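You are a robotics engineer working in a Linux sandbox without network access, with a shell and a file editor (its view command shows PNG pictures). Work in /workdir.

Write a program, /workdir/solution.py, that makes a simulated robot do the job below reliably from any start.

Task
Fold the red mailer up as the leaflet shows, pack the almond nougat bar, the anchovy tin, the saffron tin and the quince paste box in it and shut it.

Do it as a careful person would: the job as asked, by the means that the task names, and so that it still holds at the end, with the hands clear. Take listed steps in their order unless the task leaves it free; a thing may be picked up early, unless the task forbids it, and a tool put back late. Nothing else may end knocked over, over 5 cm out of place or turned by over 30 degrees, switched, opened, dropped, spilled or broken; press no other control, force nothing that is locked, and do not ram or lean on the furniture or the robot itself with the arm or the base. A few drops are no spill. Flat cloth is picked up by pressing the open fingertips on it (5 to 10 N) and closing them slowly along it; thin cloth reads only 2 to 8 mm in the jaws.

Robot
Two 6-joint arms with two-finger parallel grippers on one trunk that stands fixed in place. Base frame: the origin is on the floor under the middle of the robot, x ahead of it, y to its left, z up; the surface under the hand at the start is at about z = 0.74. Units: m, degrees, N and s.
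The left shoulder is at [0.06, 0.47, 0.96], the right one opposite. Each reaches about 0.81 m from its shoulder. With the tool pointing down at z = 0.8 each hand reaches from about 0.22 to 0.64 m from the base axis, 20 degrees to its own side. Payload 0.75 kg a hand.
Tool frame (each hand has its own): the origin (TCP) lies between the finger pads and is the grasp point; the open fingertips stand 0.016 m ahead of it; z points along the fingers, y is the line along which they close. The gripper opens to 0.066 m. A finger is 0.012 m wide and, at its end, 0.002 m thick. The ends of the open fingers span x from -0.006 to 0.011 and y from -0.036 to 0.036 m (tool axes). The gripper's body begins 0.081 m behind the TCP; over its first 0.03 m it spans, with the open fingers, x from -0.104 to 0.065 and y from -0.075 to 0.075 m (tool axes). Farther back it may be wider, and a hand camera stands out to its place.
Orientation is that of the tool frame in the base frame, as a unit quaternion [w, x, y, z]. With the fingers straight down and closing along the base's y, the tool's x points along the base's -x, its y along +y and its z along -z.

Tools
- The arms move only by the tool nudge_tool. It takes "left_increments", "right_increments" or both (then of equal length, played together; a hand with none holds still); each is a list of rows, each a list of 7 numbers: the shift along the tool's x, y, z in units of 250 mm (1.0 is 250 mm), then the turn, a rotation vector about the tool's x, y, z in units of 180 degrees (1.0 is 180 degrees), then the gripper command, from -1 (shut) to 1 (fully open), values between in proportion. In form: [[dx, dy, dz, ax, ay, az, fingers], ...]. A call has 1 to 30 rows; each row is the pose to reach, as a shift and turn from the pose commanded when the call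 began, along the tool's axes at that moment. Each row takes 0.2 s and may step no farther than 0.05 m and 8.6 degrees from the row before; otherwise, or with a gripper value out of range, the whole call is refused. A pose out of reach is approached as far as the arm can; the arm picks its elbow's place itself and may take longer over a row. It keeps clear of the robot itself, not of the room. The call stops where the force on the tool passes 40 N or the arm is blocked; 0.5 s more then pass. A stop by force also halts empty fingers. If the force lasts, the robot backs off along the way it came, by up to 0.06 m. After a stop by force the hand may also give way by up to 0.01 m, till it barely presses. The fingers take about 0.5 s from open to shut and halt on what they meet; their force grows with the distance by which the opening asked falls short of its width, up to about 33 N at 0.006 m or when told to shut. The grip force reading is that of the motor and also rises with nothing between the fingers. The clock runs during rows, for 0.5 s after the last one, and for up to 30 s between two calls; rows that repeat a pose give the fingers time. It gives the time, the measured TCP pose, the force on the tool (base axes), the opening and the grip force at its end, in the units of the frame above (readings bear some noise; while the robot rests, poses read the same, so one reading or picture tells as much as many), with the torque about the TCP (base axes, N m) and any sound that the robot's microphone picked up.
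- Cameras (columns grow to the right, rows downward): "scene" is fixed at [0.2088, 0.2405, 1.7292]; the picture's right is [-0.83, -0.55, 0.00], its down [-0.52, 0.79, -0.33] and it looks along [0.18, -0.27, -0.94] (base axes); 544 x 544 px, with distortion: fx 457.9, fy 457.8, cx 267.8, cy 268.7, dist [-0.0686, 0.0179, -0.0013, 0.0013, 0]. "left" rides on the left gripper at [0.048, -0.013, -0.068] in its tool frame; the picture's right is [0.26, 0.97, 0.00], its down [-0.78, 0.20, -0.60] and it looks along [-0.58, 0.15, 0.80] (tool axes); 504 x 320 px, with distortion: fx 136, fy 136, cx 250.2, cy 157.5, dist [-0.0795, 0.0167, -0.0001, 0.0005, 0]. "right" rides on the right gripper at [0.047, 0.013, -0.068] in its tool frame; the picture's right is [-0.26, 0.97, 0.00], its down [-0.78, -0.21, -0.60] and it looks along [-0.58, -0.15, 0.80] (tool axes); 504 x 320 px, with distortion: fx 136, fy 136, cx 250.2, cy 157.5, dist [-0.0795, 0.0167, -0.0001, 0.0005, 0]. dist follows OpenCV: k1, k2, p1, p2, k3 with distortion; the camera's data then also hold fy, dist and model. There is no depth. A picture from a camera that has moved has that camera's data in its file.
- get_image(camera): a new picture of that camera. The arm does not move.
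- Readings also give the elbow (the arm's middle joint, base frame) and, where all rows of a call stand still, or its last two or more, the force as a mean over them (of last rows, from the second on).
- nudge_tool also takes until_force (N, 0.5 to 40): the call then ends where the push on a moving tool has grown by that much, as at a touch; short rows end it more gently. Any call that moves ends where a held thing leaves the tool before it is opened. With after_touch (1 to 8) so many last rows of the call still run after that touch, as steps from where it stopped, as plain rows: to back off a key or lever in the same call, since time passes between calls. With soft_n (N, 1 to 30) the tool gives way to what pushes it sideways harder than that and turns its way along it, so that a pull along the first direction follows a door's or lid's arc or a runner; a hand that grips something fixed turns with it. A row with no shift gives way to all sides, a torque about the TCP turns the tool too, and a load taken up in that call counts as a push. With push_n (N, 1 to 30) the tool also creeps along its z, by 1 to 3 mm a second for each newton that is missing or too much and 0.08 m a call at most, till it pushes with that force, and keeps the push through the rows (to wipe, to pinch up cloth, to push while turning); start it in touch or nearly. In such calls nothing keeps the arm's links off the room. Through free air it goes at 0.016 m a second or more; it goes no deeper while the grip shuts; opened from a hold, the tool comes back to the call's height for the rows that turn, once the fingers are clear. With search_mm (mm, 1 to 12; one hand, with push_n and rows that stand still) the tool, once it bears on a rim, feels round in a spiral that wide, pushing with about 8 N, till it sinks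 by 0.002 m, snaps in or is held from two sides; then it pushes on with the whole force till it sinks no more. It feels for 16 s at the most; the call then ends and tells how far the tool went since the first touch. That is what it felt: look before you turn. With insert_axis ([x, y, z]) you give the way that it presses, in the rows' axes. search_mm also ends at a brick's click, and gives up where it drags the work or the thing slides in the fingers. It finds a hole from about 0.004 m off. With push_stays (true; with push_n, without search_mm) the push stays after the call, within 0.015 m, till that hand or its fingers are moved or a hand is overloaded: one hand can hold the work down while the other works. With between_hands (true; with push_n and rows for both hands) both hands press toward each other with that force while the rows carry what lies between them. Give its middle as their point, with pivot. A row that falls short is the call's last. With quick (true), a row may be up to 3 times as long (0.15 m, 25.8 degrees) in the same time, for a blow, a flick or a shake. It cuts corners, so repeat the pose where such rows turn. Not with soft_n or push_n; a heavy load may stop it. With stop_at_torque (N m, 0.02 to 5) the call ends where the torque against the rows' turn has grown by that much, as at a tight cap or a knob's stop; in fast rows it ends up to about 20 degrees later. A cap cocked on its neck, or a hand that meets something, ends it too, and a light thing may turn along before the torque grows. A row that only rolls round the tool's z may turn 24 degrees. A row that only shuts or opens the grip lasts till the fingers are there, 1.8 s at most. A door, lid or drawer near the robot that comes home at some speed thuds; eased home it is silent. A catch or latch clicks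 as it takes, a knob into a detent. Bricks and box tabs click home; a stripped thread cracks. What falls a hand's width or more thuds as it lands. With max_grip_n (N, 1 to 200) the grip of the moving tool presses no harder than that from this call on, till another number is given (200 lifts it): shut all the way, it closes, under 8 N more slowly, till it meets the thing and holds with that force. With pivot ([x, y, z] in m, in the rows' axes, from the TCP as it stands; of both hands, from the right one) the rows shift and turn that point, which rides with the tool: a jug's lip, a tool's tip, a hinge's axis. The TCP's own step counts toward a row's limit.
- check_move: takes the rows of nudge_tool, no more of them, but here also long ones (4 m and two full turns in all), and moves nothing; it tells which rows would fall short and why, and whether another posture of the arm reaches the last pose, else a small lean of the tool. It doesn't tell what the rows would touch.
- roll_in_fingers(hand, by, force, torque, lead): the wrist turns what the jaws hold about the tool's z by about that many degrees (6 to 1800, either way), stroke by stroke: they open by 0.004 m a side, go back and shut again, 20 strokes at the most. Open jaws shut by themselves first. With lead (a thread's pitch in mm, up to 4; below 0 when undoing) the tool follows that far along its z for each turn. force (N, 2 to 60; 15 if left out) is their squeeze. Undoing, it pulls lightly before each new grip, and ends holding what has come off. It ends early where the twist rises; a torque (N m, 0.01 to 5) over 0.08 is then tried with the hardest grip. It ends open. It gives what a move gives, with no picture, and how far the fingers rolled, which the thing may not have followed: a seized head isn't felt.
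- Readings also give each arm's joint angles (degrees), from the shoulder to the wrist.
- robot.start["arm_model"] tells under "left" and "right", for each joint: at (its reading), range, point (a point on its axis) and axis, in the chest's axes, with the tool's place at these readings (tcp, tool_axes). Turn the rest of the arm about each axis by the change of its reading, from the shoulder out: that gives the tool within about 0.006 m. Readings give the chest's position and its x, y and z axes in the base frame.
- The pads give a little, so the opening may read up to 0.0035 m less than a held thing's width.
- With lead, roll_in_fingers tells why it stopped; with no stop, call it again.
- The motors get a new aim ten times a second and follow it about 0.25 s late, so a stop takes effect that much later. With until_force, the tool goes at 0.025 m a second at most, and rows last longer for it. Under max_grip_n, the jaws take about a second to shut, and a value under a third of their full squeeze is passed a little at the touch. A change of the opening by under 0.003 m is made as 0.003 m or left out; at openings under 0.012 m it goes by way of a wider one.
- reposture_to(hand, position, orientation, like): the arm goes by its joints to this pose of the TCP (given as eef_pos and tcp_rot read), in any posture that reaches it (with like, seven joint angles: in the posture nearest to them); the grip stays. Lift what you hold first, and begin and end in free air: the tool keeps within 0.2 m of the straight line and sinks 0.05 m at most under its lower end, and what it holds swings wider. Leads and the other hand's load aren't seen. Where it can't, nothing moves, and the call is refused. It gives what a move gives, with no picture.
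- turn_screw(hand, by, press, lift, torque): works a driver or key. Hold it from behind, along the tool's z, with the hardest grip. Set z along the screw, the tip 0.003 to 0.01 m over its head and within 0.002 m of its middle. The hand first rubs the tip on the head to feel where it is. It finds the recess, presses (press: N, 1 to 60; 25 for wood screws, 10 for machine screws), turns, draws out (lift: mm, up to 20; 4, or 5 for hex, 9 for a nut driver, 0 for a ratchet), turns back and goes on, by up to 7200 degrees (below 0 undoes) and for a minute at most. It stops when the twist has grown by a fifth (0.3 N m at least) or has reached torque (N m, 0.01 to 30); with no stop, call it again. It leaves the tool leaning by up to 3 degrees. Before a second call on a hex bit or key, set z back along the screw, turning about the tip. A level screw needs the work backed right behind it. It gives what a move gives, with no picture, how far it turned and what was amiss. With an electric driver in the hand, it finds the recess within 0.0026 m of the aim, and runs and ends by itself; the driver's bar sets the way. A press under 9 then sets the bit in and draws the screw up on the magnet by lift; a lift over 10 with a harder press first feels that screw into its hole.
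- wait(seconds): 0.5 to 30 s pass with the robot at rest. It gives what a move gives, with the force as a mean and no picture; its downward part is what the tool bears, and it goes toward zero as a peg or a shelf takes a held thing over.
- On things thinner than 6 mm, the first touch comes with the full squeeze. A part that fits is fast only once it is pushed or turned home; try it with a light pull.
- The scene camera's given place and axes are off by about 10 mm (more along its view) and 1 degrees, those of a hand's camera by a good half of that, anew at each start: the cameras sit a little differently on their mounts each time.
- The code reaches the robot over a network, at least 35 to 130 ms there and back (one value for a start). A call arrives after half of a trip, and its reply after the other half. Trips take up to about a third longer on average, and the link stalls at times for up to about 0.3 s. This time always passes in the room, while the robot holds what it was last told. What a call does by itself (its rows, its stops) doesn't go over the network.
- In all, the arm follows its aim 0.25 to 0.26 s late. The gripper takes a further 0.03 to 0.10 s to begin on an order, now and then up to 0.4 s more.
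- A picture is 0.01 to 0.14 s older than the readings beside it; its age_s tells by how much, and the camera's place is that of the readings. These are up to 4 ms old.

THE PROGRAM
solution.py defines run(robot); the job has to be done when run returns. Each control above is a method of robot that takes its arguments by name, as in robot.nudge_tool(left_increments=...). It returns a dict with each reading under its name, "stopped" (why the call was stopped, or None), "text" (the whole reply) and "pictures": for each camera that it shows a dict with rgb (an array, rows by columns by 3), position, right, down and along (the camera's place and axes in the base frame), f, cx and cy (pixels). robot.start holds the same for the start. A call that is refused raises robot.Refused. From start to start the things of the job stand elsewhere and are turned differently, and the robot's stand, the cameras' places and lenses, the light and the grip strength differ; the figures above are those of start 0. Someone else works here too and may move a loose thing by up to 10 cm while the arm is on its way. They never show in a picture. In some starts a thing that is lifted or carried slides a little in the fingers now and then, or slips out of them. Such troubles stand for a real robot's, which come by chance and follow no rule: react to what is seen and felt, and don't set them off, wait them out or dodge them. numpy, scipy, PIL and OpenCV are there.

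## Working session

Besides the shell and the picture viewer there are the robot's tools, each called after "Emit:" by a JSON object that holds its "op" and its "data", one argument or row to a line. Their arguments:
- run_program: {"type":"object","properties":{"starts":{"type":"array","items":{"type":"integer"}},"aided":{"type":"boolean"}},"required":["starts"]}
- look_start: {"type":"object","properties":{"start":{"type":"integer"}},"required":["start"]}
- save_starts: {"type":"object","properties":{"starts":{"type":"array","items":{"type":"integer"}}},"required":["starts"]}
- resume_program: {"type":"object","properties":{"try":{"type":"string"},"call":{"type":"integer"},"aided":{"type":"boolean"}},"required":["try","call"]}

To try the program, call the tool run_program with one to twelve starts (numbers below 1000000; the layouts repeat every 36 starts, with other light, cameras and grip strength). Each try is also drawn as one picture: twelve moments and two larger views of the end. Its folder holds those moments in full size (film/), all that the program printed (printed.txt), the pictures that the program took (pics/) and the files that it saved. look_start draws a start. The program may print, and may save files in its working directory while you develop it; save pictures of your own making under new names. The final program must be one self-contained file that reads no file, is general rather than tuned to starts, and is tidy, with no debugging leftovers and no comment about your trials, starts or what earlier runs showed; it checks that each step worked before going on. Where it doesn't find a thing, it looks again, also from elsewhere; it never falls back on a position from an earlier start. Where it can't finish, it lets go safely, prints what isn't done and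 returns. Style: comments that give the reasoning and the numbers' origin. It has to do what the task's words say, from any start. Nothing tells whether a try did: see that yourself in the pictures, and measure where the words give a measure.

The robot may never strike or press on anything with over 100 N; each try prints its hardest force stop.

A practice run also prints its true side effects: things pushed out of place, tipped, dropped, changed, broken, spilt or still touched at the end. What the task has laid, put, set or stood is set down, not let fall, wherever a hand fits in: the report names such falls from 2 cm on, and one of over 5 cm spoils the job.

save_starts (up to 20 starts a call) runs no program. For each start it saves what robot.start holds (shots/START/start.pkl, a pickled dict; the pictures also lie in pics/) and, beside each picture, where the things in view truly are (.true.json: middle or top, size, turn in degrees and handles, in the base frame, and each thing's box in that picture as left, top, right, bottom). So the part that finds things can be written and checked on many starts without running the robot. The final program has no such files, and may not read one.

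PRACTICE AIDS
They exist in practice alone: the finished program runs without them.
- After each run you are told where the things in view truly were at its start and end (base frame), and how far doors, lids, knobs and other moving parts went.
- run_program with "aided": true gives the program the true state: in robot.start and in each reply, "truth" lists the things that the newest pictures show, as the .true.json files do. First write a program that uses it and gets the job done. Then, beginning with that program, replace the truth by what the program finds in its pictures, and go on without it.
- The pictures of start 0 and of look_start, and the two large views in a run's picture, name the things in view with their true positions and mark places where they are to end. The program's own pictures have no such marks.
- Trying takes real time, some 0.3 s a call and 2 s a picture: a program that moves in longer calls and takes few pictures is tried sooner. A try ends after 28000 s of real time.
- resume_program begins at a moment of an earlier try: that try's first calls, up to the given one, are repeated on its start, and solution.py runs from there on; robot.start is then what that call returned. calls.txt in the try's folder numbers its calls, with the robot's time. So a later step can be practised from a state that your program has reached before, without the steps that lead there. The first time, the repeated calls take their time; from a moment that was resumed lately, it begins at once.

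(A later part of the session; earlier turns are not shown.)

Emit:
{"op": "run_program", "data": {
  "starts": [272,273,274,275,276,277,278,279,280,281,282,283],
  "aided": false
}}

```text
start 272: the program ran to its end; ended at 1290 s after 553 calls; force stops 0; side effects: none; picture: runs/061_start272/film.png
truly, at the start (base frame, m): red mailer middle [0.342, 0.151, 0.741], turned -75.0 degrees; almond nougat bar middle [0.388, -0.214, 0.752], turned 2.0 degrees; red mailer inside top [0.346, 0.152, 0.743], turned -75.0 degrees; anchovy tin middle [0.391, -0.292, 0.752], turned 2.0 degrees; saffron tin middle [0.353, -0.394, 0.752], turned 92.0 degrees; quince paste box middle [0.437, -0.39, 0.752], turned 92.0 degrees; black treats tray middle [0.392, -0.312, 0.746], turned 2.0 degrees; red mailer right front ear middle [0.29, 0.012, 0.741], turned to -0.0 degrees (shut 90.0, open 0.0); red mailer right outer wall middle [0.375, 0.028, 0.741], turned to -0.0 degrees (shut 90.0, open 0.0); red mailer front wall middle [0.257, 0.128, 0.741], turned to 0.0 degrees (shut 90.0, open 0.0); red mailer right wall top middle [0.384, -0.003, 0.741], turned to 0.0 degrees (shut 90.0, open 0.0); red mailer right inner wall middle [0.392, -0.034, 0.741], turned to 0.0 degrees (shut 90.0, open 0.0); red mailer right back ear middle [0.457, 0.057, 0.741], turned to 0.0 degrees (shut 90.0, open 0.0); red mailer back wall middle [0.427, 0.174, 0.741], turned to -0.0 degrees (shut 90.0, open 0.0); red mailer left front ear middle [0.227, 0.246, 0.741], turned to -0.0 degrees (shut 90.0, open 0.0); red mailer left outer wall middle [0.309, 0.274, 0.741], turned to -0.0 degrees (shut 90.0, open 0.0)
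truly, at the end (base frame, m): red mailer middle [0.468, 0.035, 0.741], turned -100.0 degrees; almond nougat bar middle [0.473, 0.033, 0.751], turned 81.0 degrees; black treats tray middle [0.392, -0.312, 0.746], turned 2.0 degrees; red mailer left lid wing middle [0.48, 0.117, 0.815], turned to 99.8 degrees (shut 90.0, open 0.0); red mailer left wall top middle [0.484, 0.128, 0.8], turned to 82.0 degrees (shut 90.0, open 0.0); red mailer left outer wall middle [0.485, 0.132, 0.771], turned to 89.6 degrees (shut 90.0, open 0.0); red mailer left inner wall middle [0.484, 0.125, 0.772], turned to 97.3 degrees (shut 90.0, open 0.0); red mailer tuck flap middle [0.409, 0.045, 0.855], turned to 55.7 degrees (shut 90.0, open 0.0); red mailer right wall top middle [0.452, -0.059, 0.8], turned to 80.6 degrees (shut 90.0, open 0.0)
truly, parts that move: red mailer right front ear turns from 90 (shut) to 0 (open) degrees: -0 at the start, -13.5 to 164.7 on the way, 89.6 at the end; red mailer right outer wall turns from 90 (shut) to 0 (open) degrees: -0 at the start, -0.3 to 90.5 on the way, 89.6 at the end; red mailer front wall turns from 90 (shut) to 0 (open) degrees: 0 at the start, -0.1 to 147.9 on the way, 90.8 at the end; red mailer right wall top turns from 90 (shut) to 0 (open) degrees: 0 at the start, -0.2 to 99.3 on the way, 80.6 at the end; red mailer right inner wall turns from 90 (shut) to 0 (open) degrees: 0 at the start, 0 to 111.2 on the way, 98.6 at the end; red mailer right back ear turns from 90 (shut) to 0 (open) degrees: 0 at the start, -27.8 to 165.5 on the way, 89.5 at the end; red mailer back wall turns from 90 (shut) to 0 (open) degrees: -0 at the start, -0.1 to 147.8 on the way, 91.3 at the end; red mailer left front ear turns from 90 (shut) to 0 (open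) degrees: -0 at the start, -34.2 to 163.5 on the way, 89.5 at the end
packing the saffron tin: stopped in row 8 (right hand): the held thing left the tool; the commanded pose is now the measured one
packing the saffron tin: the saffron tin isn't where it was
shutting the lid: the tuck flap doesn't go in
Not done: shutting the lid

start 273: the program ran to its end; ended at 1248 s after 535 calls; force stops 0; side effects: none; picture: runs/061_start273/film.png
truly, at the start (base frame, m): red mailer middle [0.29, 0.141, 0.741], turned -103.0 degrees; almond nougat bar middle [0.298, -0.143, 0.752], turned 18.0 degrees; red mailer inside top [0.294, 0.14, 0.743], turned -103.0 degrees; anchovy tin middle [0.323, -0.217, 0.752], turned 18.0 degrees; saffron tin middle [0.314, -0.326, 0.752], turned 108.0 degrees; quince paste box middle [0.394, -0.299, 0.752], turned 108.0 degrees; red mailer back wall middle [0.376, 0.121, 0.741], turned to -0.0 degrees (shut 90.0, open 0.0); red mailer right back ear middle [0.347, 0.003, 0.741], turned to 0.0 degrees (shut 90.0, open 0.0); red mailer right outer wall middle [0.261, 0.017, 0.741], turned to -0.0 degrees (shut 90.0, open 0.0); red mailer right lid wing middle [0.436, -0.005, 0.741], turned to 0.0 degrees (shut 90.0, open 0.0); red mailer lid middle [0.46, 0.101, 0.741], turned to -0.0 degrees (shut 90.0, open 0.0); red mailer right wall top middle [0.253, -0.015, 0.741], turned to 0.0 degrees (shut 90.0, open 0.0); red mailer right inner wall middle [0.246, -0.046, 0.741], turned to 0.0 degrees (shut 90.0, open 0.0); red mailer front wall middle [0.205, 0.161, 0.741], turned to 0.0 degrees (shut 90.0, open 0.0); red mailer right front ear middle [0.178, 0.043, 0.741], turned to -0.0 degrees (shut 90.0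, open 0.0); red mailer left back ear middle [0.403, 0.239, 0.741], turned to 0.0 degrees (shut 90.0, open 0.0)
truly, at the end (base frame, m): red mailer middle [0.435, 0.051, 0.741], turned -102.0 degrees; almond nougat bar middle [0.43, 0.053, 0.751], turned 78.0 degrees; anchovy tin middle [0.431, 0.053, 0.768], turned 78.0 degrees; saffron tin middle [0.423, 0.019, 0.785], turned 77.0 degrees; quince paste box middle [0.439, 0.084, 0.785], turned 77.0 degrees; black treats tray middle [0.329, -0.236, 0.746], turned 18.0 degrees; red mailer left lid wing middle [0.451, 0.133, 0.815], turned to 98.4 degrees (shut 90.0, open 0.0); red mailer left wall top middle [0.456, 0.144, 0.8], turned to 80.2 degrees (shut 90.0, open 0.0); red mailer left outer wall middle [0.456, 0.147, 0.771], turned to 89.6 degrees (shut 90.0, open 0.0); red mailer tuck flap middle [0.375, 0.064, 0.857], turned to 51.2 degrees (shut 90.0, open 0.0); red mailer left inner wall middle [0.455, 0.14, 0.772], turned to 99.0 degrees (shut 90.0, open 0.0); red mailer front wall middle [0.378, 0.063, 0.77], turned to 90.8 degrees (shut 90.0, open 0.0); red mailer lid middle [0.445, 0.049, 0.832], turned to 54.4 degrees (shut 90.0, open 0.0); red mailer right wall top middle [0.415, -0.042, 0.8], turned to 80.2 degrees (shut 90.0, open 0.0); red mailer right lid wing middle [0.414, -0.033, 0.815], turned to 91.9 degrees (shut 90.0, open 0.0)
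truly, parts that move: red mailer back wall turns from 90 (shut) to 0 (open) degrees: -0 at the start, -0.2 to 145.2 on the way, 91.3 at the end; red mailer right back ear turns from 90 (shut) to 0 (open) degrees: 0 at the start, -9.5 to 162.8 on the way, 89.5 at the end; red mailer right outer wall turns from 90 (shut) to 0 (open) degrees: -0 at the start, -0.6 to 90.5 on the way, 89.6 at the end; red mailer right lid wing turns from 90 (shut) to 0 (open) degrees: 0 at the start, 0 to 162.8 on the way, 91.9 at the end; red mailer lid turns from 90 (shut) to 0 (open) degrees: -0 at the start, -80.4 to 87.2 on the way, 54.4 at the end; red mailer right wall top turns from 90 (shut) to 0 (open) degrees: 0 at the start, -0.2 to 99.1 on the way, 80.2 at the end; red mailer right inner wall turns from 90 (shut) to 0 (open) degrees: 0 at the start, 0 to 111 on the way, 99.1 at the end; red mailer front wall turns from 90 (shut) to 0 (open) degrees: 0 at the start, 0 to 146.3 on the way, 90.8 at the end
Not done: shutting the lid

start 274: the program ran to its end; ended at 1056 s after 449 calls; force stops 0; side effects: none; picture: runs/061_start274/film.png
truly, at the start (base frame, m): red mailer middle [0.302, 0.229, 0.741], turned -97.0 degrees; almond nougat bar middle [0.531, -0.132, 0.752], turned -90.0 degrees; red mailer inside top [0.306, 0.228, 0.743], turned -97.0 degrees; anchovy tin middle [0.453, -0.132, 0.752], turned -90.0 degrees; saffron tin middle [0.353, -0.091, 0.752], turned 0.0 degrees; quince paste box middle [0.353, -0.175, 0.752], turned 0.0 degrees; black treats tray middle [0.433, -0.132, 0.746], turned -90.0 degrees; red mailer right inner wall middle [0.28, 0.038, 0.741], turned to 0.0 degrees (shut 90.0, open 0.0); red mailer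 right outer wall middle [0.287, 0.102, 0.741], turned to -0.0 degrees (shut 90.0, open 0.0); red mailer right back ear middle [0.374, 0.099, 0.741], turned to 0.0 degrees (shut 90.0, open 0.0); red mailer back wall middle [0.39, 0.219, 0.741], turned to -0.0 degrees (shut 90.0, open 0.0); red mailer right wall top middle [0.283, 0.07, 0.741], turned to 0.0 degrees (shut 90.0, open 0.0); red mailer right front ear middle [0.202, 0.119, 0.741], turned to -0.0 degrees (shut 90.0, open 0.0); red mailer front wall middle [0.215, 0.239, 0.741], turned to 0.0 degrees (shut 90.0, open 0.0); red mailer right lid wing middle [0.464, 0.101, 0.741], turned to 0.0 degrees (shut 90.0, open 0.0); red mailer lid middle [0.475, 0.209, 0.741], turned to -0.0 degrees (shut 90.0, open 0.0)
truly, at the end (base frame, m): red mailer left wall top middle [0.341, 0.19, 0.8], turned to 81.4 degrees (shut 90.0, open 0.0); red mailer left outer wall middle [0.341, 0.193, 0.771], turned to 89.6 degrees (shut 90.0, open 0.0); red mailer left inner wall middle [0.341, 0.186, 0.772], turned to 97.8 degrees (shut 90.0, open 0.0); red mailer lid middle [0.338, 0.095, 0.797], turned to 91.0 degrees (shut 90.0, open 0.0); red mailer front wall middle [0.278, 0.097, 0.77], turned to 89.1 degrees (shut 90.0, open 0.0); red mailer tuck flap middle [0.281, 0.097, 0.769], turned to 88.6 degrees (shut 90.0, open 0.0); black treats tray middle [0.433, -0.132, 0.746], turned -90.0 degrees; red mailer back wall middle [0.396, 0.092, 0.771], turned to 91.3 degrees (shut 90.0, open 0.0)
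truly, parts that move: red mailer right inner wall turns from 90 (shut) to 0 (open) degrees: 0 at the start, 0 to 113 on the way, 99.5 at the end; red mailer right outer wall turns from 90 (shut) to 0 (open) degrees: -0 at the start, -0.6 to 90.5 on the way, 89.6 at the end; red mailer right back ear turns from 90 (shut) to 0 (open) degrees: 0 at the start, -10.3 to 165.9 on the way, 89.5 at the end; red mailer back wall turns from 90 (shut) to 0 (open) degrees: -0 at the start, -0 to 145.7 on the way, 91.3 at the end; red mailer right wall top turns from 90 (shut) to 0 (open) degrees: 0 at the start, -0.2 to 95.5 on the way, 79.7 at the end; red mailer right front ear turns from 90 (shut) to 0 (open) degrees: -0 at the start, -10.8 to 162.4 on the way, 89.5 at the end; red mailer front wall turns from 90 (shut) to 0 (open) degrees: 0 at the start, -0.8 to 146.5 on the way, 89.1 at the end; red mailer right lid wing turns from 90 (shut) to 0 (open) degrees: 0 at the start, 0 to 157.8 on the way, 89.5 at the end
The mailer is folded, packed and shut.

start 275: the program ran to its end; ended at 382 s after 156 calls; force stops 1, the hardest at 41 N; side effects: none; picture: runs/061_start275/film.png
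truly, at the start (base frame, m): red mailer middle [0.304, 0.226, 0.741], turned -91.0 degrees; almond nougat bar middle [0.328, -0.223, 0.752], turned 91.0 degrees; red mailer inside top [0.308, 0.226, 0.743], turned -91.0 degrees; anchovy tin middle [0.406, -0.222, 0.752], turned 91.0 degrees; saffron tin middle [0.507, -0.262, 0.752], turned -179.0 degrees; quince paste box middle [0.505, -0.178, 0.752], turned -179.0 degrees; black treats tray middle [0.426, -0.221, 0.746], turned 91.0 degrees; red mailer right inner wall middle [0.3, 0.034, 0.741], turned to 0.0 degrees (shut 90.0, open 0.0); red mailer right wall top middle [0.3, 0.066, 0.741], turned to 0.0 degrees (shut 90.0, open 0.0); red mailer right outer wall middle [0.301, 0.099, 0.741], turned to -0.0 degrees (shut 90.0, open 0.0); red mailer right front ear middle [0.214, 0.107, 0.741], turned to -0.0 degrees (shut 90.0, open 0.0); red mailer right back ear middle [0.388, 0.103, 0.741], turned to 0.0 degrees (shut 90.0, open 0.0); red mailer front wall middle [0.216, 0.228, 0.741], turned to 0.0 degrees (shut 90.0, open 0.0); red mailer back wall middle [0.392, 0.224, 0.741], turned to -0.0 degrees (shut 90.0, open 0.0); red mailer right lid wing middle [0.477, 0.114, 0.741], turned to 0.0 degrees (shut 90.0, open 0.0); red mailer lid middle [0.478, 0.222, 0.741], turned to -0.0 degrees (shut 90.0, open 0.0)
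truly, at the end (base frame, m): red mailer middle [0.403, 0.172, 0.791], turned -105.0 degrees; almond nougat bar middle [0.328, -0.223, 0.752], turned 91.0 degrees; red mailer inside top [0.406, 0.171, 0.788], turned -105.0 degrees; anchovy tin middle [0.406, -0.222, 0.752], turned 91.0 degrees; saffron tin middle [0.507, -0.262, 0.752], turned -179.0 degrees; quince paste box middle [0.505, -0.178, 0.752], turned -179.0 degrees; red mailer left front ear middle [0.387, 0.301, 0.863], turned to 1.3 degrees (shut 90.0, open 0.0); red mailer left inner wall middle [0.453, 0.357, 0.792], turned to 1.1 degrees (shut 90.0, open 0.0); red mailer left wall top middle [0.444, 0.326, 0.791], turned to 1.0 degrees (shut 90.0, open 0.0); red mailer front wall middle [0.356, 0.184, 0.864], turned to 0.8 degrees (shut 90.0, open 0.0); red mailer left outer wall middle [0.435, 0.295, 0.791], turned to 1.1 degrees (shut 90.0, open 0.0); red mailer left back ear middle [0.491, 0.274, 0.747], turned to 3.5 degrees (shut 90.0, open 0.0); black treats tray middle [0.426, -0.221, 0.746], turned 91.0 degrees; red mailer right front ear middle [0.326, 0.067, 0.863], turned to 0.7 degrees (shut 90.0, open 0.0); red mailer back wall middle [0.463, 0.156, 0.746], turned to 63.9 degrees (shut 90.0, open 0.0); red mailer left lid wing middle [0.574, 0.239, 0.746], turned to -0.0 degrees (shut 90.0, open 0.0)
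truly, parts that move: red mailer right inner wall turns from 90 (shut) to 0 (open) degrees: 0 at the start, 0 to 0.3 on the way, 0.2 at the end; red mailer right wall top turns from 90 (shut) to 0 (open) degrees: 0 at the start, -0.2 to 0 on the way, -0.1 at the end; red mailer right outer wall turns from 90 (shut) to 0 (open) degrees: -0 at the start, -0 to 0.6 on the way, 0.6 at the end; red mailer right front ear turns from 90 (shut) to 0 (open) degrees: -0 at the start, -0 to 0.7 on the way, 0.7 at the end; red mailer right back ear turns from 90 (shut) to 0 (open) degrees: 0 at the start, -10.3 to 0.4 on the way, -1.5 at the end; red mailer front wall turns from 90 (shut) to 0 (open) degrees: 0 at the start, 0 to 2.4 on the way, 0.8 at the end; red mailer back wall turns from 90 (shut) to 0 (open) degrees: -0 at the start, -0.1 to 145.7 on the way, 63.9 at the end; red mailer right lid wing turns from 90 (shut) to 0 (open) degrees: 0 at the start, 0 to 0.2 on the way, 0.2 at the end
raising the front wall: stopped in row 1 (left hand): the force on the tool passed its limit at 41 N (the readings are from after the stop); the commanded pose is now the measured one
raising the front wall: the mailer wasn't found
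finding the mailer: the mailer wasn't found
finding the mailer: the mailer wasn't found
finding the mailer: the mailer wasn't found
Not done: raising the front wall; folding the left back ear in; folding the left front ear in; locking the left side; folding the right back ear in; folding the right front ear in; locking the right side; folding the right wing in; folding the left wing in; folding the tuck flap in; packing the almond nougat bar; packing the anchovy tin; packing the saffron tin; packing the quince paste box; shutting the lid

start 276: the program ran to its end; ended at 599 s after 166 calls; force stops 0; side effects: none; picture: runs/061_start276/film.png
truly, at the start (base frame, m): red mailer middle [0.247, 0.242, 0.741], turned -80.0 degrees; almond nougat bar middle [0.534, -0.242, 0.752], turned -98.0 degrees; red mailer inside top [0.251, 0.243, 0.743], turned -80.0 degrees; anchovy tin middle [0.457, -0.231, 0.752], turned -98.0 degrees; saffron tin middle [0.364, -0.175, 0.752], turned -8.0 degrees; quince paste box middle [0.352, -0.258, 0.752], turned -8.0 degrees; red mailer right back ear middle [0.353, 0.137, 0.741], turned to 0.0 degrees (shut 90.0, open 0.0); red mailer right lid wing middle [0.439, 0.165, 0.741], turned to 0.0 degrees (shut 90.0, open 0.0); red mailer back wall middle [0.334, 0.257, 0.741], turned to -0.0 degrees (shut 90.0, open 0.0); red mailer lid middle [0.419, 0.271, 0.741], turned to -0.0 degrees (shut 90.0, open 0.0); red mailer right outer wall middle [0.269, 0.117, 0.741], turned to -0.0 degrees (shut 90.0, open 0.0); red mailer right wall top middle [0.274, 0.085, 0.741], turned to 0.0 degrees (shut 90.0, open 0.0); red mailer right inner wall middle [0.279, 0.053, 0.741], turned to 0.0 degrees (shut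 90.0, open 0.0); red mailer tuck flap middle [0.501, 0.285, 0.741], turned to -0.0 degrees (shut 90.0, open 0.0); red mailer left lid wing middle [0.403, 0.378, 0.741], turned to 0.0 degrees (shut 90.0, open 0.0); red mailer right front ear middle [0.182, 0.109, 0.741], turned to -0.0 degrees (shut 90.0, open 0.0)
truly, at the end (base frame, m): red mailer middle [0.441, 0.363, 0.741], turned 164.0 degrees; almond nougat bar middle [0.534, -0.242, 0.752], turned -98.0 degrees; red mailer inside top [0.44, 0.36, 0.743], turned 164.0 degrees; anchovy tin middle [0.457, -0.231, 0.752], turned -98.0 degrees; saffron tin middle [0.364, -0.175, 0.752], turned -8.0 degrees; quince paste box middle [0.352, -0.258, 0.752], turned -8.0 degrees; red mailer right wall top middle [0.287, 0.406, 0.742], turned to 0.3 degrees (shut 90.0, open 0.0); red mailer right outer wall middle [0.318, 0.398, 0.742], turned to 0.4 degrees (shut 90.0, open 0.0); red mailer right inner wall middle [0.257, 0.415, 0.743], turned to 0.3 degrees (shut 90.0, open 0.0); red mailer right back ear middle [0.302, 0.315, 0.753], turned to 0.7 degrees (shut 90.0, open 0.0); red mailer right front ear middle [0.348, 0.479, 0.742], turned to 1.0 degrees (shut 90.0, open 0.0); red mailer right lid wing middle [0.292, 0.233, 0.79], turned to 0.4 degrees (shut 90.0, open 0.0); red mailer back wall middle [0.418, 0.281, 0.754], turned to 24.8 degrees (shut 90.0, open 0.0); red mailer front wall middle [0.465, 0.448, 0.742], turned to 0.9 degrees (shut 90.0, open 0.0); red mailer lid middle [0.397, 0.205, 0.789], turned to -0.6 degrees (shut 90.0, open 0.0); red mailer tuck flap middle [0.377, 0.133, 0.823], turned to -0.0 degrees (shut 90.0, open 0.0)
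truly, parts that move: red mailer right back ear turns from 90 (shut) to 0 (open) degrees: 0 at the start, 0 to 0.7 on the way, 0.7 at the end; red mailer right lid wing turns from 90 (shut) to 0 (open) degrees: 0 at the start, 0 to 0.4 on the way, 0.4 at the end; red mailer back wall turns from 90 (shut) to 0 (open) degrees: -0 at the start, -0 to 69.5 on the way, 24.8 at the end; red mailer lid turns from 90 (shut) to 0 (open) degrees: -0 at the start, -1.1 to 0.1 on the way, -0.6 at the end; red mailer right outer wall turns from 90 (shut) to 0 (open) degrees: -0 at the start, -0 to 0.8 on the way, 0.4 at the end; red mailer right wall top turns from 90 (shut) to 0 (open) degrees: 0 at the start, -0.1 to 0.5 on the way, 0.3 at the end; red mailer right inner wall turns from 90 (shut) to 0 (open) degrees: 0 at the start, 0 to 0.5 on the way, 0.3 at the end; red mailer tuck flap turns from 90 (shut) to 0 (open) degrees: -0 at the start, -0 to -0 on the way, -0 at the end
raising the back wall: the mailer wasn't found
finding the mailer: the mailer wasn't found
finding the mailer: the mailer wasn't found
finding the mailer: the mailer wasn't found
Not done: raising the back wall; raising the front wall; folding the left back ear in; folding the left front ear in; locking the left side; locking the right side; folding the right wing in; folding the left wing in; folding the tuck flap in; packing the almond nougat bar; packing the anchovy tin; packing the saffron tin; packing the quince paste box; shutting the lid

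start 277: the program ran to its end; ended at 1112 s after 487 calls; force stops 0; side effects: none; picture: runs/061_start277/film.png
truly, at the start (base frame, m): red mailer middle [0.262, 0.141, 0.741], turned -86.0 degrees; almond nougat bar middle [0.267, -0.382, 0.752], turned 170.0 degrees; red mailer inside top [0.266, 0.141, 0.743], turned -86.0 degrees; anchovy tin middle [0.28, -0.305, 0.752], turned 170.0 degrees; saffron tin middle [0.339, -0.214, 0.752], turned -100.0 degrees; quince paste box middle [0.256, -0.2, 0.752], turned -100.0 degrees; red mailer right outer wall middle [0.271, 0.013, 0.741], turned to -0.0 degrees (shut 90.0, open 0.0); red mailer right wall top middle [0.274, -0.019, 0.741], turned to 0.0 degrees (shut 90.0, open 0.0); red mailer right inner wall middle [0.276, -0.051, 0.741], turned to 0.0 degrees (shut 90.0, open 0.0); red mailer right back ear middle [0.357, 0.026, 0.741], turned to 0.0 degrees (shut 90.0, open 0.0); red mailer right front ear middle [0.184, 0.013, 0.741], turned to -0.0 degrees (shut 90.0, open 0.0); black treats tray middle [0.284, -0.286, 0.746], turned 170.0 degrees; red mailer back wall middle [0.35, 0.147, 0.741], turned to -0.0 degrees (shut 90.0, open 0.0); red mailer right lid wing middle [0.445, 0.046, 0.741], turned to 0.0 degrees (shut 90.0, open 0.0); red mailer front wall middle [0.174, 0.134, 0.741], turned to 0.0 degrees (shut 90.0, open 0.0); red mailer lid middle [0.436, 0.154, 0.741], turned to -0.0 degrees (shut 90.0, open 0.0)
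truly, at the end (base frame, m): red mailer middle [0.354, 0.053, 0.741], turned -98.0 degrees; black treats tray middle [0.284, -0.286, 0.746], turned 170.0 degrees; red mailer left wall top middle [0.367, 0.147, 0.8], turned to 87.4 degrees (shut 90.0, open 0.0); red mailer left outer wall middle [0.367, 0.15, 0.771], turned to 89.5 degrees (shut 90.0, open 0.0); red mailer left inner wall middle [0.366, 0.143, 0.771], turned to 91.9 degrees (shut 90.0, open 0.0); red mailer lid middle [0.354, 0.053, 0.797], turned to 91.0 degrees (shut 90.0, open 0.0); red mailer front wall middle [0.295, 0.061, 0.77], turned to 89.1 degrees (shut 90.0, open 0.0); red mailer tuck flap middle [0.298, 0.06, 0.769], turned to 88.6 degrees (shut 90.0, open 0.0); red mailer right wall top middle [0.341, -0.042, 0.8], turned to 84.1 degrees (shut 90.0, open 0.0); red mailer right outer wall middle [0.34, -0.045, 0.771], turned to 89.5 degrees (shut 90.0, open 0.0); red mailer right inner wall middle [0.341, -0.038, 0.772], turned to 95.2 degrees (shut 90.0, open 0.0)
truly, parts that move: red mailer right outer wall turns from 90 (shut) to 0 (open) degrees: -0 at the start, -0.5 to 90.5 on the way, 89.5 at the end; red mailer right wall top turns from 90 (shut) to 0 (open) degrees: 0 at the start, -0.3 to 98.1 on the way, 84.1 at the end; red mailer right inner wall turns from 90 (shut) to 0 (open) degrees: 0 at the start, 0 to 111 on the way, 95.2 at the end; red mailer right back ear turns from 90 (shut) to 0 (open) degrees: 0 at the start, -9.9 to 160 on the way, 89.5 at the end; red mailer right front ear turns from 90 (shut) to 0 (open) degrees: -0 at the start, -8.5 to 163.6 on the way, 89.5 at the end; red mailer back wall turns from 90 (shut) to 0 (open) degrees: -0 at the start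, -0 to 145.5 on the way, 91.3 at the end; red mailer right lid wing turns from 90 (shut) to 0 (open) degrees: 0 at the start, 0 to 159.6 on the way, 89.6 at the end; red mailer front wall turns from 90 (shut) to 0 (open) degrees: 0 at the start, -0.9 to 145.1 on the way, 89.1 at the end
The mailer is folded, packed and shut.

start 278: the program ran to its end; ended at 1099 s after 473 calls; force stops 1, the hardest at 40 N; side effects: none; picture: runs/061_start278/film.png
truly, at the start (base frame, m): red mailer middle [0.303, 0.205, 0.741], turned -93.0 degrees; almond nougat bar middle [0.341, -0.208, 0.752], turned 95.0 degrees; red mailer inside top [0.307, 0.204, 0.743], turned -93.0 degrees; anchovy tin middle [0.419, -0.201, 0.752], turned 95.0 degrees; saffron tin middle [0.522, -0.234, 0.752], turned -175.0 degrees; quince paste box middle [0.514, -0.15, 0.752], turned -175.0 degrees; red mailer right outer wall middle [0.296, 0.077, 0.741], turned to -0.0 degrees (shut 90.0, open 0.0); red mailer right back ear middle [0.383, 0.079, 0.741], turned to 0.0 degrees (shut 90.0, open 0.0); red mailer right wall top middle [0.294, 0.045, 0.741], turned to 0.0 degrees (shut 90.0, open 0.0); red mailer right inner wall middle [0.292, 0.013, 0.741], turned to 0.0 degrees (shut 90.0, open 0.0); red mailer back wall middle [0.391, 0.2, 0.741], turned to -0.0 degrees (shut 90.0, open 0.0); red mailer right front ear middle [0.21, 0.088, 0.741], turned to -0.0 degrees (shut 90.0, open 0.0); black treats tray middle [0.439, -0.199, 0.746], turned 95.0 degrees; red mailer right lid wing middle [0.472, 0.087, 0.741], turned to 0.0 degrees (shut 90.0, open 0.0); red mailer front wall middle [0.215, 0.209, 0.741], turned to 0.0 degrees (shut 90.0, open 0.0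); red mailer lid middle [0.477, 0.195, 0.741], turned to -0.0 degrees (shut 90.0, open 0.0)
truly, at the end (base frame, m): red mailer middle [0.333, 0.064, 0.741], turned -93.0 degrees; red mailer left wall top middle [0.338, 0.159, 0.8], turned to 81.1 degrees (shut 90.0, open 0.0); red mailer left outer wall middle [0.338, 0.162, 0.771], turned to 89.6 degrees (shut 90.0, open 0.0); red mailer left inner wall middle [0.338, 0.155, 0.772], turned to 98.1 degrees (shut 90.0, open 0.0); black treats tray middle [0.439, -0.199, 0.746], turned 95.0 degrees; red mailer lid middle [0.333, 0.064, 0.797], turned to 91.1 degrees (shut 90.0, open 0.0); red mailer front wall middle [0.274, 0.067, 0.77], turned to 89.3 degrees (shut 90.0, open 0.0); red mailer tuck flap middle [0.277, 0.067, 0.769], turned to 88.4 degrees (shut 90.0, open 0.0); red mailer right wall top middle [0.328, -0.031, 0.8], turned to 80.0 degrees (shut 90.0, open 0.0); red mailer back wall middle [0.391, 0.061, 0.771], turned to 91.2 degrees (shut 90.0, open 0.0); red mailer right outer wall middle [0.328, -0.034, 0.771], turned to 89.6 degrees (shut 90.0, open 0.0)
truly, parts that move: red mailer right outer wall turns from 90 (shut) to 0 (open) degrees: -0 at the start, -0.6 to 90.5 on the way, 89.6 at the end; red mailer right back ear turns from 90 (shut) to 0 (open) degrees: 0 at the start, -13.4 to 164.5 on the way, 89.5 at the end; red mailer right wall top turns from 90 (shut) to 0 (open) degrees: 0 at the start, -0.3 to 98.3 on the way, 80 at the end; red mailer right inner wall turns from 90 (shut) to 0 (open) degrees: 0 at the start, 0 to 110.9 on the way, 99.2 at the end; red mailer back wall turns from 90 (shut) to 0 (open) degrees: -0 at the start, -0.1 to 148 on the way, 91.2 at the end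; red mailer right front ear turns from 90 (shut) to 0 (open) degrees: -0 at the start, -13.4 to 165.3 on the way, 89.5 at the end; red mailer right lid wing turns from 90 (shut) to 0 (open) degrees: 0 at the start, 0 to 163.4 on the way, 92.8 at the end; red mailer front wall turns from 90 (shut) to 0 (open) degrees: 0 at the start, 0 to 148.1 on the way, 89.3 at the end
locking the left side: stopped in row 8 (left hand): the force on the tool passed its limit at 40 N (the readings are from after the stop); the commanded pose is now the measured one
packing the almond nougat bar: the almond nougat bar isn't where it was
The mailer is folded, packed and shut.

start 279: the program ran to its end; ended at 1110 s after 489 calls; force stops 0; side effects: none; picture: runs/061_start279/film.png
truly, at the start (base frame, m): red mailer middle [0.251, 0.144, 0.741], turned -78.0 degrees; almond nougat bar middle [0.311, -0.147, 0.752], turned -12.0 degrees; red mailer inside top [0.255, 0.145, 0.743], turned -78.0 degrees; anchovy tin middle [0.294, -0.224, 0.752], turned -12.0 degrees; saffron tin middle [0.232, -0.312, 0.752], turned 78.0 degrees; quince paste box middle [0.314, -0.33, 0.752], turned 78.0 degrees; red mailer right outer wall middle [0.278, 0.019, 0.741], turned to -0.0 degrees (shut 90.0, open 0.0); red mailer right wall top middle [0.285, -0.012, 0.741], turned to 0.0 degrees (shut 90.0, open 0.0); red mailer right back ear middle [0.361, 0.044, 0.741], turned to 0.0 degrees (shut 90.0, open 0.0); red mailer right inner wall middle [0.291, -0.043, 0.741], turned to 0.0 degrees (shut 90.0, open 0.0); red mailer right front ear middle [0.192, 0.007, 0.741], turned to -0.0 degrees (shut 90.0, open 0.0); black treats tray middle [0.29, -0.243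, 0.746], turned -12.0 degrees; red mailer back wall middle [0.337, 0.163, 0.741], turned to -0.0 degrees (shut 90.0, open 0.0); red mailer front wall middle [0.165, 0.126, 0.741], turned to 0.0 degrees (shut 90.0, open 0.0); red mailer right lid wing middle [0.445, 0.075, 0.741], turned to 0.0 degrees (shut 90.0, open 0.0); red mailer lid middle [0.421, 0.181, 0.741], turned to -0.0 degrees (shut 90.0, open 0.0)
truly, at the end (base frame, m): black treats tray middle [0.29, -0.243, 0.746], turned -12.0 degrees; red mailer left wall top middle [0.345, 0.157, 0.8], turned to 80.8 degrees (shut 90.0, open 0.0); red mailer left outer wall middle [0.345, 0.16, 0.771], turned to 89.6 degrees (shut 90.0, open 0.0); red mailer left inner wall middle [0.344, 0.153, 0.772], turned to 98.4 degrees (shut 90.0, open 0.0); red mailer lid middle [0.34, 0.062, 0.797], turned to 91.0 degrees (shut 90.0, open 0.0); red mailer front wall middle [0.28, 0.065, 0.77], turned to 89.1 degrees (shut 90.0, open 0.0); red mailer tuck flap middle [0.283, 0.065, 0.769], turned to 88.6 degrees (shut 90.0, open 0.0); red mailer right wall top middle [0.334, -0.033, 0.8], turned to 80.4 degrees (shut 90.0, open 0.0); red mailer back wall middle [0.398, 0.059, 0.771], turned to 91.3 degrees (shut 90.0, open 0.0); red mailer right outer wall middle [0.334, -0.037, 0.771], turned to 89.6 degrees (shut 90.0, open 0.0)
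truly, parts that move: red mailer right outer wall turns from 90 (shut) to 0 (open) degrees: -0 at the start, -0.6 to 90.5 on the way, 89.6 at the end; red mailer right wall top turns from 90 (shut) to 0 (open) degrees: 0 at the start, -0.6 to 98.6 on the way, 80.4 at the end; red mailer right back ear turns from 90 (shut) to 0 (open) degrees: 0 at the start, -12.9 to 163.6 on the way, 89.5 at the end; red mailer right inner wall turns from 90 (shut) to 0 (open) degrees: 0 at the start, -0.5 to 110.3 on the way, 98.8 at the end; red mailer right front ear turns from 90 (shut) to 0 (open) degrees: -0 at the start, -13 to 164.6 on the way, 89.5 at the end; red mailer back wall turns from 90 (shut) to 0 (open) degrees: -0 at the start, -0 to 147.1 on the way, 91.3 at the end; red mailer front wall turns from 90 (shut) to 0 (open) degrees: 0 at the start, -0.1 to 147.6 on the way, 89.1 at the end; red mailer right lid wing turns from 90 (shut) to 0 (open) degrees: 0 at the start, 0 to 164.4 on the way, 95.6 at the end
The mailer is folded, packed and shut.

start 280: the program ran to its end; ended at 1017 s after 448 calls; force stops 0; side effects: none; picture: runs/061_start280/film.png
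truly, at the start (base frame, m): red mailer middle [0.361, 0.202, 0.741], turned -93.0 degrees; almond nougat bar middle [0.534, -0.181, 0.752], turned -72.0 degrees; red mailer inside top [0.365, 0.202, 0.743], turned -93.0 degrees; anchovy tin middle [0.46, -0.205, 0.752], turned -72.0 degrees; saffron tin middle [0.352, -0.195, 0.752], turned 18.0 degrees; quince paste box middle [0.378, -0.275, 0.752], turned 18.0 degrees; black treats tray middle [0.441, -0.211, 0.746], turned -72.0 degrees; red mailer right outer wall middle [0.355, 0.075, 0.741], turned to -0.0 degrees (shut 90.0, open 0.0); red mailer right wall top middle [0.353, 0.042, 0.741], turned to 0.0 degrees (shut 90.0, open 0.0); red mailer right inner wall middle [0.352, 0.011, 0.741], turned to 0.0 degrees (shut 90.0, open 0.0); red mailer right front ear middle [0.268, 0.085, 0.741], turned to -0.0 degrees (shut 90.0, open 0.0); red mailer right back ear middle [0.442, 0.077, 0.741], turned to 0.0 degrees (shut 90.0, open 0.0); red mailer front wall middle [0.273, 0.206, 0.741], turned to 0.0 degrees (shut 90.0, open 0.0); red mailer back wall middle [0.449, 0.198, 0.741], turned to -0.0 degrees (shut 90.0, open 0.0); red mailer right lid wing middle [0.531, 0.085, 0.741], turned to 0.0 degrees (shut 90.0, open 0.0); red mailer lid middle [0.535, 0.194, 0.741], turned to -0.0 degrees (shut 90.0, open 0.0)
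truly, at the end (base frame, m): red mailer left wall top middle [0.341, 0.152, 0.8], turned to 81.7 degrees (shut 90.0, open 0.0); red mailer left outer wall middle [0.341, 0.155, 0.771], turned to 89.6 degrees (shut 90.0, open 0.0); black treats tray middle [0.441, -0.211, 0.746], turned -72.0 degrees; red mailer left inner wall middle [0.34, 0.148, 0.772], turned to 97.5 degrees (shut 90.0, open 0.0); red mailer left lid wing middle [0.34, 0.143, 0.776], turned to 91.0 degrees (shut 90.0, open 0.0); red mailer lid middle [0.334, 0.057, 0.797], turned to 91.0 degrees (shut 90.0, open 0.0); red mailer right wall top middle [0.326, -0.038, 0.8], turned to 80.4 degrees (shut 90.0, open 0.0); red mailer front wall middle [0.274, 0.062, 0.77], turned to 89.1 degrees (shut 90.0, open 0.0); red mailer right outer wall middle [0.326, -0.041, 0.771], turned to 89.6 degrees (shut 90.0, open 0.0); red mailer right inner wall middle [0.327, -0.034, 0.772], turned to 98.7 degrees (shut 90.0, open 0.0); red mailer back wall middle [0.392, 0.053, 0.771], turned to 91.3 degrees (shut 90.0, open 0.0)
truly, parts that move: red mailer right outer wall turns from 90 (shut) to 0 (open) degrees: -0 at the start, -0.6 to 90.5 on the way, 89.6 at the end; red mailer right wall top turns from 90 (shut) to 0 (open) degrees: 0 at the start, -0.3 to 98.7 on the way, 80.4 at the end; red mailer right inner wall turns from 90 (shut) to 0 (open) degrees: 0 at the start, 0 to 110.6 on the way, 98.7 at the end; red mailer right front ear turns from 90 (shut) to 0 (open) degrees: -0 at the start, -9.1 to 164.5 on the way, 89.5 at the end; red mailer right back ear turns from 90 (shut) to 0 (open) degrees: 0 at the start, -11.6 to 164.8 on the way, 89.5 at the end; red mailer front wall turns from 90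 (shut) to 0 (open) degrees: 0 at the start, -1.2 to 145.3 on the way, 89.1 at the end; red mailer back wall turns from 90 (shut) to 0 (open) degrees: -0 at the start, -0.1 to 146.5 on the way, 91.3 at the end; red mailer right lid wing turns from 90 (shut) to 0 (open) degrees: 0 at the start, 0 to 163.7 on the way, 92.7 at the end
The mailer is folded, packed and shut.

start 281: the program ran to its end; ended at 441 s after 190 calls; force stops 1, the hardest at 48 N; side effects: none; picture: runs/061_start281/film.png
truly, at the start (base frame, m): red mailer middle [0.297, 0.303, 0.741], turned -102.0 degrees; almond nougat bar middle [0.405, -0.23, 0.752], turned -167.0 degrees; red mailer inside top [0.301, 0.302, 0.743], turned -102.0 degrees; anchovy tin middle [0.388, -0.154, 0.752], turned -167.0 degrees; saffron tin middle [0.406, -0.047, 0.752], turned -77.0 degrees; quince paste box middle [0.324, -0.066, 0.752], turned -77.0 degrees; black treats tray middle [0.383, -0.134, 0.746], turned -167.0 degrees; red mailer back wall middle [0.384, 0.284, 0.741], turned to -0.0 degrees (shut 90.0, open 0.0); red mailer right back ear middle [0.356, 0.166, 0.741], turned to 0.0 degrees (shut 90.0, open 0.0); red mailer right outer wall middle [0.27, 0.178, 0.741], turned to -0.0 degrees (shut 90.0, open 0.0); red mailer right wall top middle [0.263, 0.147, 0.741], turned to 0.0 degrees (shut 90.0, open 0.0); red mailer right lid wing middle [0.446, 0.159, 0.741], turned to 0.0 degrees (shut 90.0, open 0.0); red mailer lid middle [0.468, 0.265, 0.741], turned to -0.0 degrees (shut 90.0, open 0.0); red mailer right inner wall middle [0.256, 0.116, 0.741], turned to 0.0 degrees (shut 90.0, open 0.0); red mailer front wall middle [0.212, 0.322, 0.741], turned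 to 0.0 degrees (shut 90.0, open 0.0); red mailer right front ear middle [0.187, 0.203, 0.741], turned to -0.0 degrees (shut 90.0, open 0.0)
truly, at the end (base frame, m): red mailer middle [0.4, 0.276, 0.794], turned -104.0 degrees; almond nougat bar middle [0.405, -0.23, 0.752], turned -167.0 degrees; red mailer inside top [0.403, 0.275, 0.791], turned -104.0 degrees; anchovy tin middle [0.388, -0.154, 0.752], turned -167.0 degrees; saffron tin middle [0.406, -0.047, 0.752], turned -77.0 degrees; quince paste box middle [0.324, -0.066, 0.752], turned -77.0 degrees; red mailer left front ear middle [0.389, 0.404, 0.869], turned to 1.2 degrees (shut 90.0, open 0.0); red mailer front wall middle [0.358, 0.287, 0.87], turned to 0.7 degrees (shut 90.0, open 0.0); red mailer left outer wall middle [0.431, 0.4, 0.794], turned to 1.4 degrees (shut 90.0, open 0.0); red mailer left wall top middle [0.44, 0.431, 0.794], turned to 0.7 degrees (shut 90.0, open 0.0); red mailer left inner wall middle [0.449, 0.461, 0.795], turned to 1.1 degrees (shut 90.0, open 0.0); red mailer right front ear middle [0.33, 0.169, 0.87], turned to 0.6 degrees (shut 90.0, open 0.0); red mailer left back ear middle [0.484, 0.38, 0.745], turned to 3.4 degrees (shut 90.0, open 0.0); red mailer back wall middle [0.456, 0.262, 0.744], turned to 64.4 degrees (shut 90.0, open 0.0); red mailer right outer wall middle [0.369, 0.152, 0.794], turned to 0.7 degrees (shut 90.0, open 0.0); red mailer right wall top middle [0.362, 0.121, 0.795], turned to 0.1 degrees (shut 90.0, open 0.0)
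truly, parts that move: red mailer back wall turns from 90 (shut) to 0 (open) degrees: -0 at the start, -0.2 to 146.3 on the way, 64.4 at the end; red mailer right back ear turns from 90 (shut) to 0 (open) degrees: 0 at the start, -11.3 to 0.2 on the way, -1.6 at the end; red mailer right outer wall turns from 90 (shut) to 0 (open) degrees: -0 at the start, -0.2 to 0.7 on the way, 0.7 at the end; red mailer right wall top turns from 90 (shut) to 0 (open) degrees: 0 at the start, -0.1 to 0.1 on the way, 0.1 at the end; red mailer right lid wing turns from 90 (shut) to 0 (open) degrees: 0 at the start, 0 to 0.3 on the way, 0.3 at the end; red mailer lid turns from 90 (shut) to 0 (open) degrees: -0 at the start, -16.3 to 4.3 on the way, -5.7 at the end; red mailer right inner wall turns from 90 (shut) to 0 (open) degrees: 0 at the start, 0 to 0.3 on the way, 0.2 at the end; red mailer front wall turns from 90 (shut) to 0 (open) degrees: 0 at the start, 0 to 1.4 on the way, 0.7 at the end
raising the front wall: stopped in row 1 (left hand): the force on the tool passed its limit at 48 N (the readings are from after the stop); the commanded pose is now the measured one
raising the front wall: the mailer wasn't found
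finding the mailer: the mailer wasn't found
finding the mailer: the mailer wasn't found
finding the mailer: the mailer wasn't found
Not done: raising the back wall; raising the front wall; folding the left back ear in; folding the left front ear in; locking the left side; folding the right back ear in; folding the right front ear in; locking the right side; folding the right wing in; folding the left wing in; folding the tuck flap in; packing the almond nougat bar; packing the anchovy tin; packing the saffron tin; packing the quince paste box; shutting the lid

start 282: the program ran to its end; ended at 1055 s after 442 calls; force stops 0; side effects: none; picture: runs/061_start282/film.png
truly, at the start (base frame, m): red mailer middle [0.359, 0.191, 0.741], turned -84.0 degrees; almond nougat bar middle [0.57, -0.118, 0.752], turned -37.0 degrees; red mailer inside top [0.363, 0.191, 0.743], turned -84.0 degrees; anchovy tin middle [0.523, -0.18, 0.752], turned -37.0 degrees; saffron tin middle [0.429, -0.235, 0.752], turned 53.0 degrees; quince paste box middle [0.496, -0.285, 0.752], turned 53.0 degrees; red mailer right outer wall middle [0.373, 0.064, 0.741], turned to -0.0 degrees (shut 90.0, open 0.0); red mailer right front ear middle [0.286, 0.062, 0.741], turned to -0.0 degrees (shut 90.0, open 0.0); red mailer right wall top middle [0.376, 0.032, 0.741], turned to 0.0 degrees (shut 90.0, open 0.0); red mailer front wall middle [0.272, 0.182, 0.741], turned to 0.0 degrees (shut 90.0, open 0.0); red mailer right inner wall middle [0.379, 0.0, 0.741], turned to 0.0 degrees (shut 90.0, open 0.0); red mailer right back ear middle [0.458, 0.08, 0.741], turned to 0.0 degrees (shut 90.0, open 0.0); red mailer back wall middle [0.447, 0.2, 0.741], turned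 to -0.0 degrees (shut 90.0, open 0.0); black treats tray middle [0.511, -0.196, 0.746], turned -37.0 degrees; red mailer right lid wing middle [0.545, 0.102, 0.741], turned to 0.0 degrees (shut 90.0, open 0.0); red mailer left front ear middle [0.26, 0.302, 0.741], turned to -0.0 degrees (shut 90.0, open 0.0)
truly, at the end (base frame, m): red mailer left wall top middle [0.338, 0.152, 0.8], turned to 81.2 degrees (shut 90.0, open 0.0); red mailer left outer wall middle [0.338, 0.155, 0.771], turned to 89.6 degrees (shut 90.0, open 0.0); red mailer left inner wall middle [0.337, 0.148, 0.772], turned to 98.0 degrees (shut 90.0, open 0.0); black treats tray middle [0.511, -0.196, 0.746], turned -37.0 degrees; red mailer lid middle [0.331, 0.057, 0.797], turned to 91.0 degrees (shut 90.0, open 0.0); red mailer front wall middle [0.272, 0.061, 0.77], turned to 89.2 degrees (shut 90.0, open 0.0); red mailer tuck flap middle [0.275, 0.061, 0.769], turned to 88.5 degrees (shut 90.0, open 0.0); red mailer right wall top middle [0.325, -0.038, 0.8], turned to 79.9 degrees (shut 90.0, open 0.0); red mailer back wall middle [0.389, 0.053, 0.771], turned to 91.2 degrees (shut 90.0, open 0.0); red mailer right outer wall middle [0.324, -0.041, 0.771], turned to 89.6 degrees (shut 90.0, open 0.0)
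truly, parts that move: red mailer right outer wall turns from 90 (shut) to 0 (open) degrees: -0 at the start, -0.6 to 90.5 on the way, 89.6 at the end; red mailer right front ear turns from 90 (shut) to 0 (open) degrees: -0 at the start, -13 to 164.2 on the way, 89.5 at the end; red mailer right wall top turns from 90 (shut) to 0 (open) degrees: 0 at the start, -0.2 to 98.9 on the way, 79.9 at the end; red mailer front wall turns from 90 (shut) to 0 (open) degrees: 0 at the start, -0.5 to 147.5 on the way, 89.2 at the end; red mailer right inner wall turns from 90 (shut) to 0 (open) degrees: 0 at the start, 0 to 110.7 on the way, 99.3 at the end; red mailer right back ear turns from 90 (shut) to 0 (open) degrees: 0 at the start, -14.4 to 164.8 on the way, 89.5 at the end; red mailer back wall turns from 90 (shut) to 0 (open) degrees: -0 at the start, -0.3 to 148.4 on the way, 91.2 at the end; red mailer right lid wing turns from 90 (shut) to 0 (open) degrees: 0 at the start, 0 to 165.4 on the way, 95.6 at the end
The mailer is folded, packed and shut.

start 283: the program ran to its end; ended at 1253 s after 542 calls; force stops 0; side effects: none; picture: runs/061_start283/film.png
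truly, at the start (base frame, m): red mailer middle [0.41, 0.284, 0.741], turned -89.0 degrees; almond nougat bar middle [0.563, -0.168, 0.752], turned -116.0 degrees; red mailer inside top [0.414, 0.284, 0.743], turned -89.0 degrees; anchovy tin middle [0.493, -0.134, 0.752], turned -116.0 degrees; saffron tin middle [0.421, -0.052, 0.752], turned -26.0 degrees; quince paste box middle [0.384, -0.128, 0.752], turned -26.0 degrees; red mailer right front ear middle [0.326, 0.161, 0.741], turned to -0.0 degrees (shut 90.0, open 0.0); red mailer right outer wall middle [0.412, 0.157, 0.741], turned to -0.0 degrees (shut 90.0, open 0.0); red mailer front wall middle [0.322, 0.282, 0.741], turned to 0.0 degrees (shut 90.0, open 0.0); red mailer right wall top middle [0.413, 0.124, 0.741], turned to 0.0 degrees (shut 90.0, open 0.0); red mailer right inner wall middle [0.414, 0.092, 0.741], turned to 0.0 degrees (shut 90.0, open 0.0); red mailer right back ear middle [0.499, 0.165, 0.741], turned to 0.0 degrees (shut 90.0, open 0.0); red mailer back wall middle [0.498, 0.286, 0.741], turned to -0.0 degrees (shut 90.0, open 0.0); red mailer left front ear middle [0.321, 0.404, 0.741], turned to -0.0 degrees (shut 90.0, open 0.0); red mailer left outer wall middle [0.408, 0.412, 0.741], turned to -0.0 degrees (shut 90.0, open 0.0); red mailer right lid wing middle [0.588, 0.179, 0.741], turned to 0.0 degrees (shut 90.0, open 0.0)
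truly, at the end (base frame, m): red mailer middle [0.342, 0.161, 0.741], turned -95.0 degrees; red mailer inside top [0.346, 0.16, 0.743], turned -95.0 degrees; red mailer left wall top middle [0.351, 0.255, 0.8], turned to 81.0 degrees (shut 90.0, open 0.0); red mailer left outer wall middle [0.352, 0.259, 0.771], turned to 89.6 degrees (shut 90.0, open 0.0); red mailer left lid wing middle [0.35, 0.244, 0.776], turned to 98.4 degrees (shut 90.0, open 0.0); red mailer lid middle [0.343, 0.161, 0.797], turned to 91.0 degrees (shut 90.0, open 0.0); red mailer front wall middle [0.283, 0.166, 0.77], turned to 89.1 degrees (shut 90.0, open 0.0); red mailer tuck flap middle [0.286, 0.166, 0.769], turned to 88.6 degrees (shut 90.0, open 0.0); red mailer back wall middle [0.4, 0.155, 0.771], turned to 91.3 degrees (shut 90.0, open 0.0); red mailer right wall top middle [0.334, 0.066, 0.8], turned to 79.8 degrees (shut 90.0, open 0.0); red mailer right lid wing middle [0.334, 0.074, 0.776], turned to 90.8 degrees (shut 90.0, open 0.0); red mailer right inner wall middle [0.334, 0.07, 0.772], turned to 99.4 degrees (shut 90.0, open 0.0); red mailer right outer wall middle [0.333, 0.062, 0.771], turned to 89.6 degrees (shut 90.0, open 0.0); black treats tray middle [0.475, -0.124, 0.746], turned -116.0 degrees
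truly, parts that move: red mailer right front ear turns from 90 (shut) to 0 (open) degrees: -0 at the start, -8.9 to 163.2 on the way, 89.5 at the end; red mailer right outer wall turns from 90 (shut) to 0 (open) degrees: -0 at the start, -0.6 to 90.5 on the way, 89.6 at the end; red mailer front wall turns from 90 (shut) to 0 (open) degrees: 0 at the start, -0.1 to 145.4 on the way, 89.1 at the end; red mailer right wall top turns from 90 (shut) to 0 (open) degrees: 0 at the start, -0.3 to 97.9 on the way, 79.8 at the end; red mailer right inner wall turns from 90 (shut) to 0 (open) degrees: 0 at the start, 0 to 112.5 on the way, 99.4 at the end; red mailer right back ear turns from 90 (shut) to 0 (open) degrees: 0 at the start, -10.4 to 161.4 on the way, 89.5 at the end; red mailer back wall turns from 90 (shut) to 0 (open) degrees: -0 at the start, -0.1 to 145.9 on the way, 91.3 at the end; red mailer left front ear turns from 90 (shut) to 0 (open) degrees: -0 at the start, -29.4 to 164 on the way, 89.5 at the end
packing the almond nougat bar: the almond nougat bar isn't where it was
The mailer is folded, packed and shut.
```

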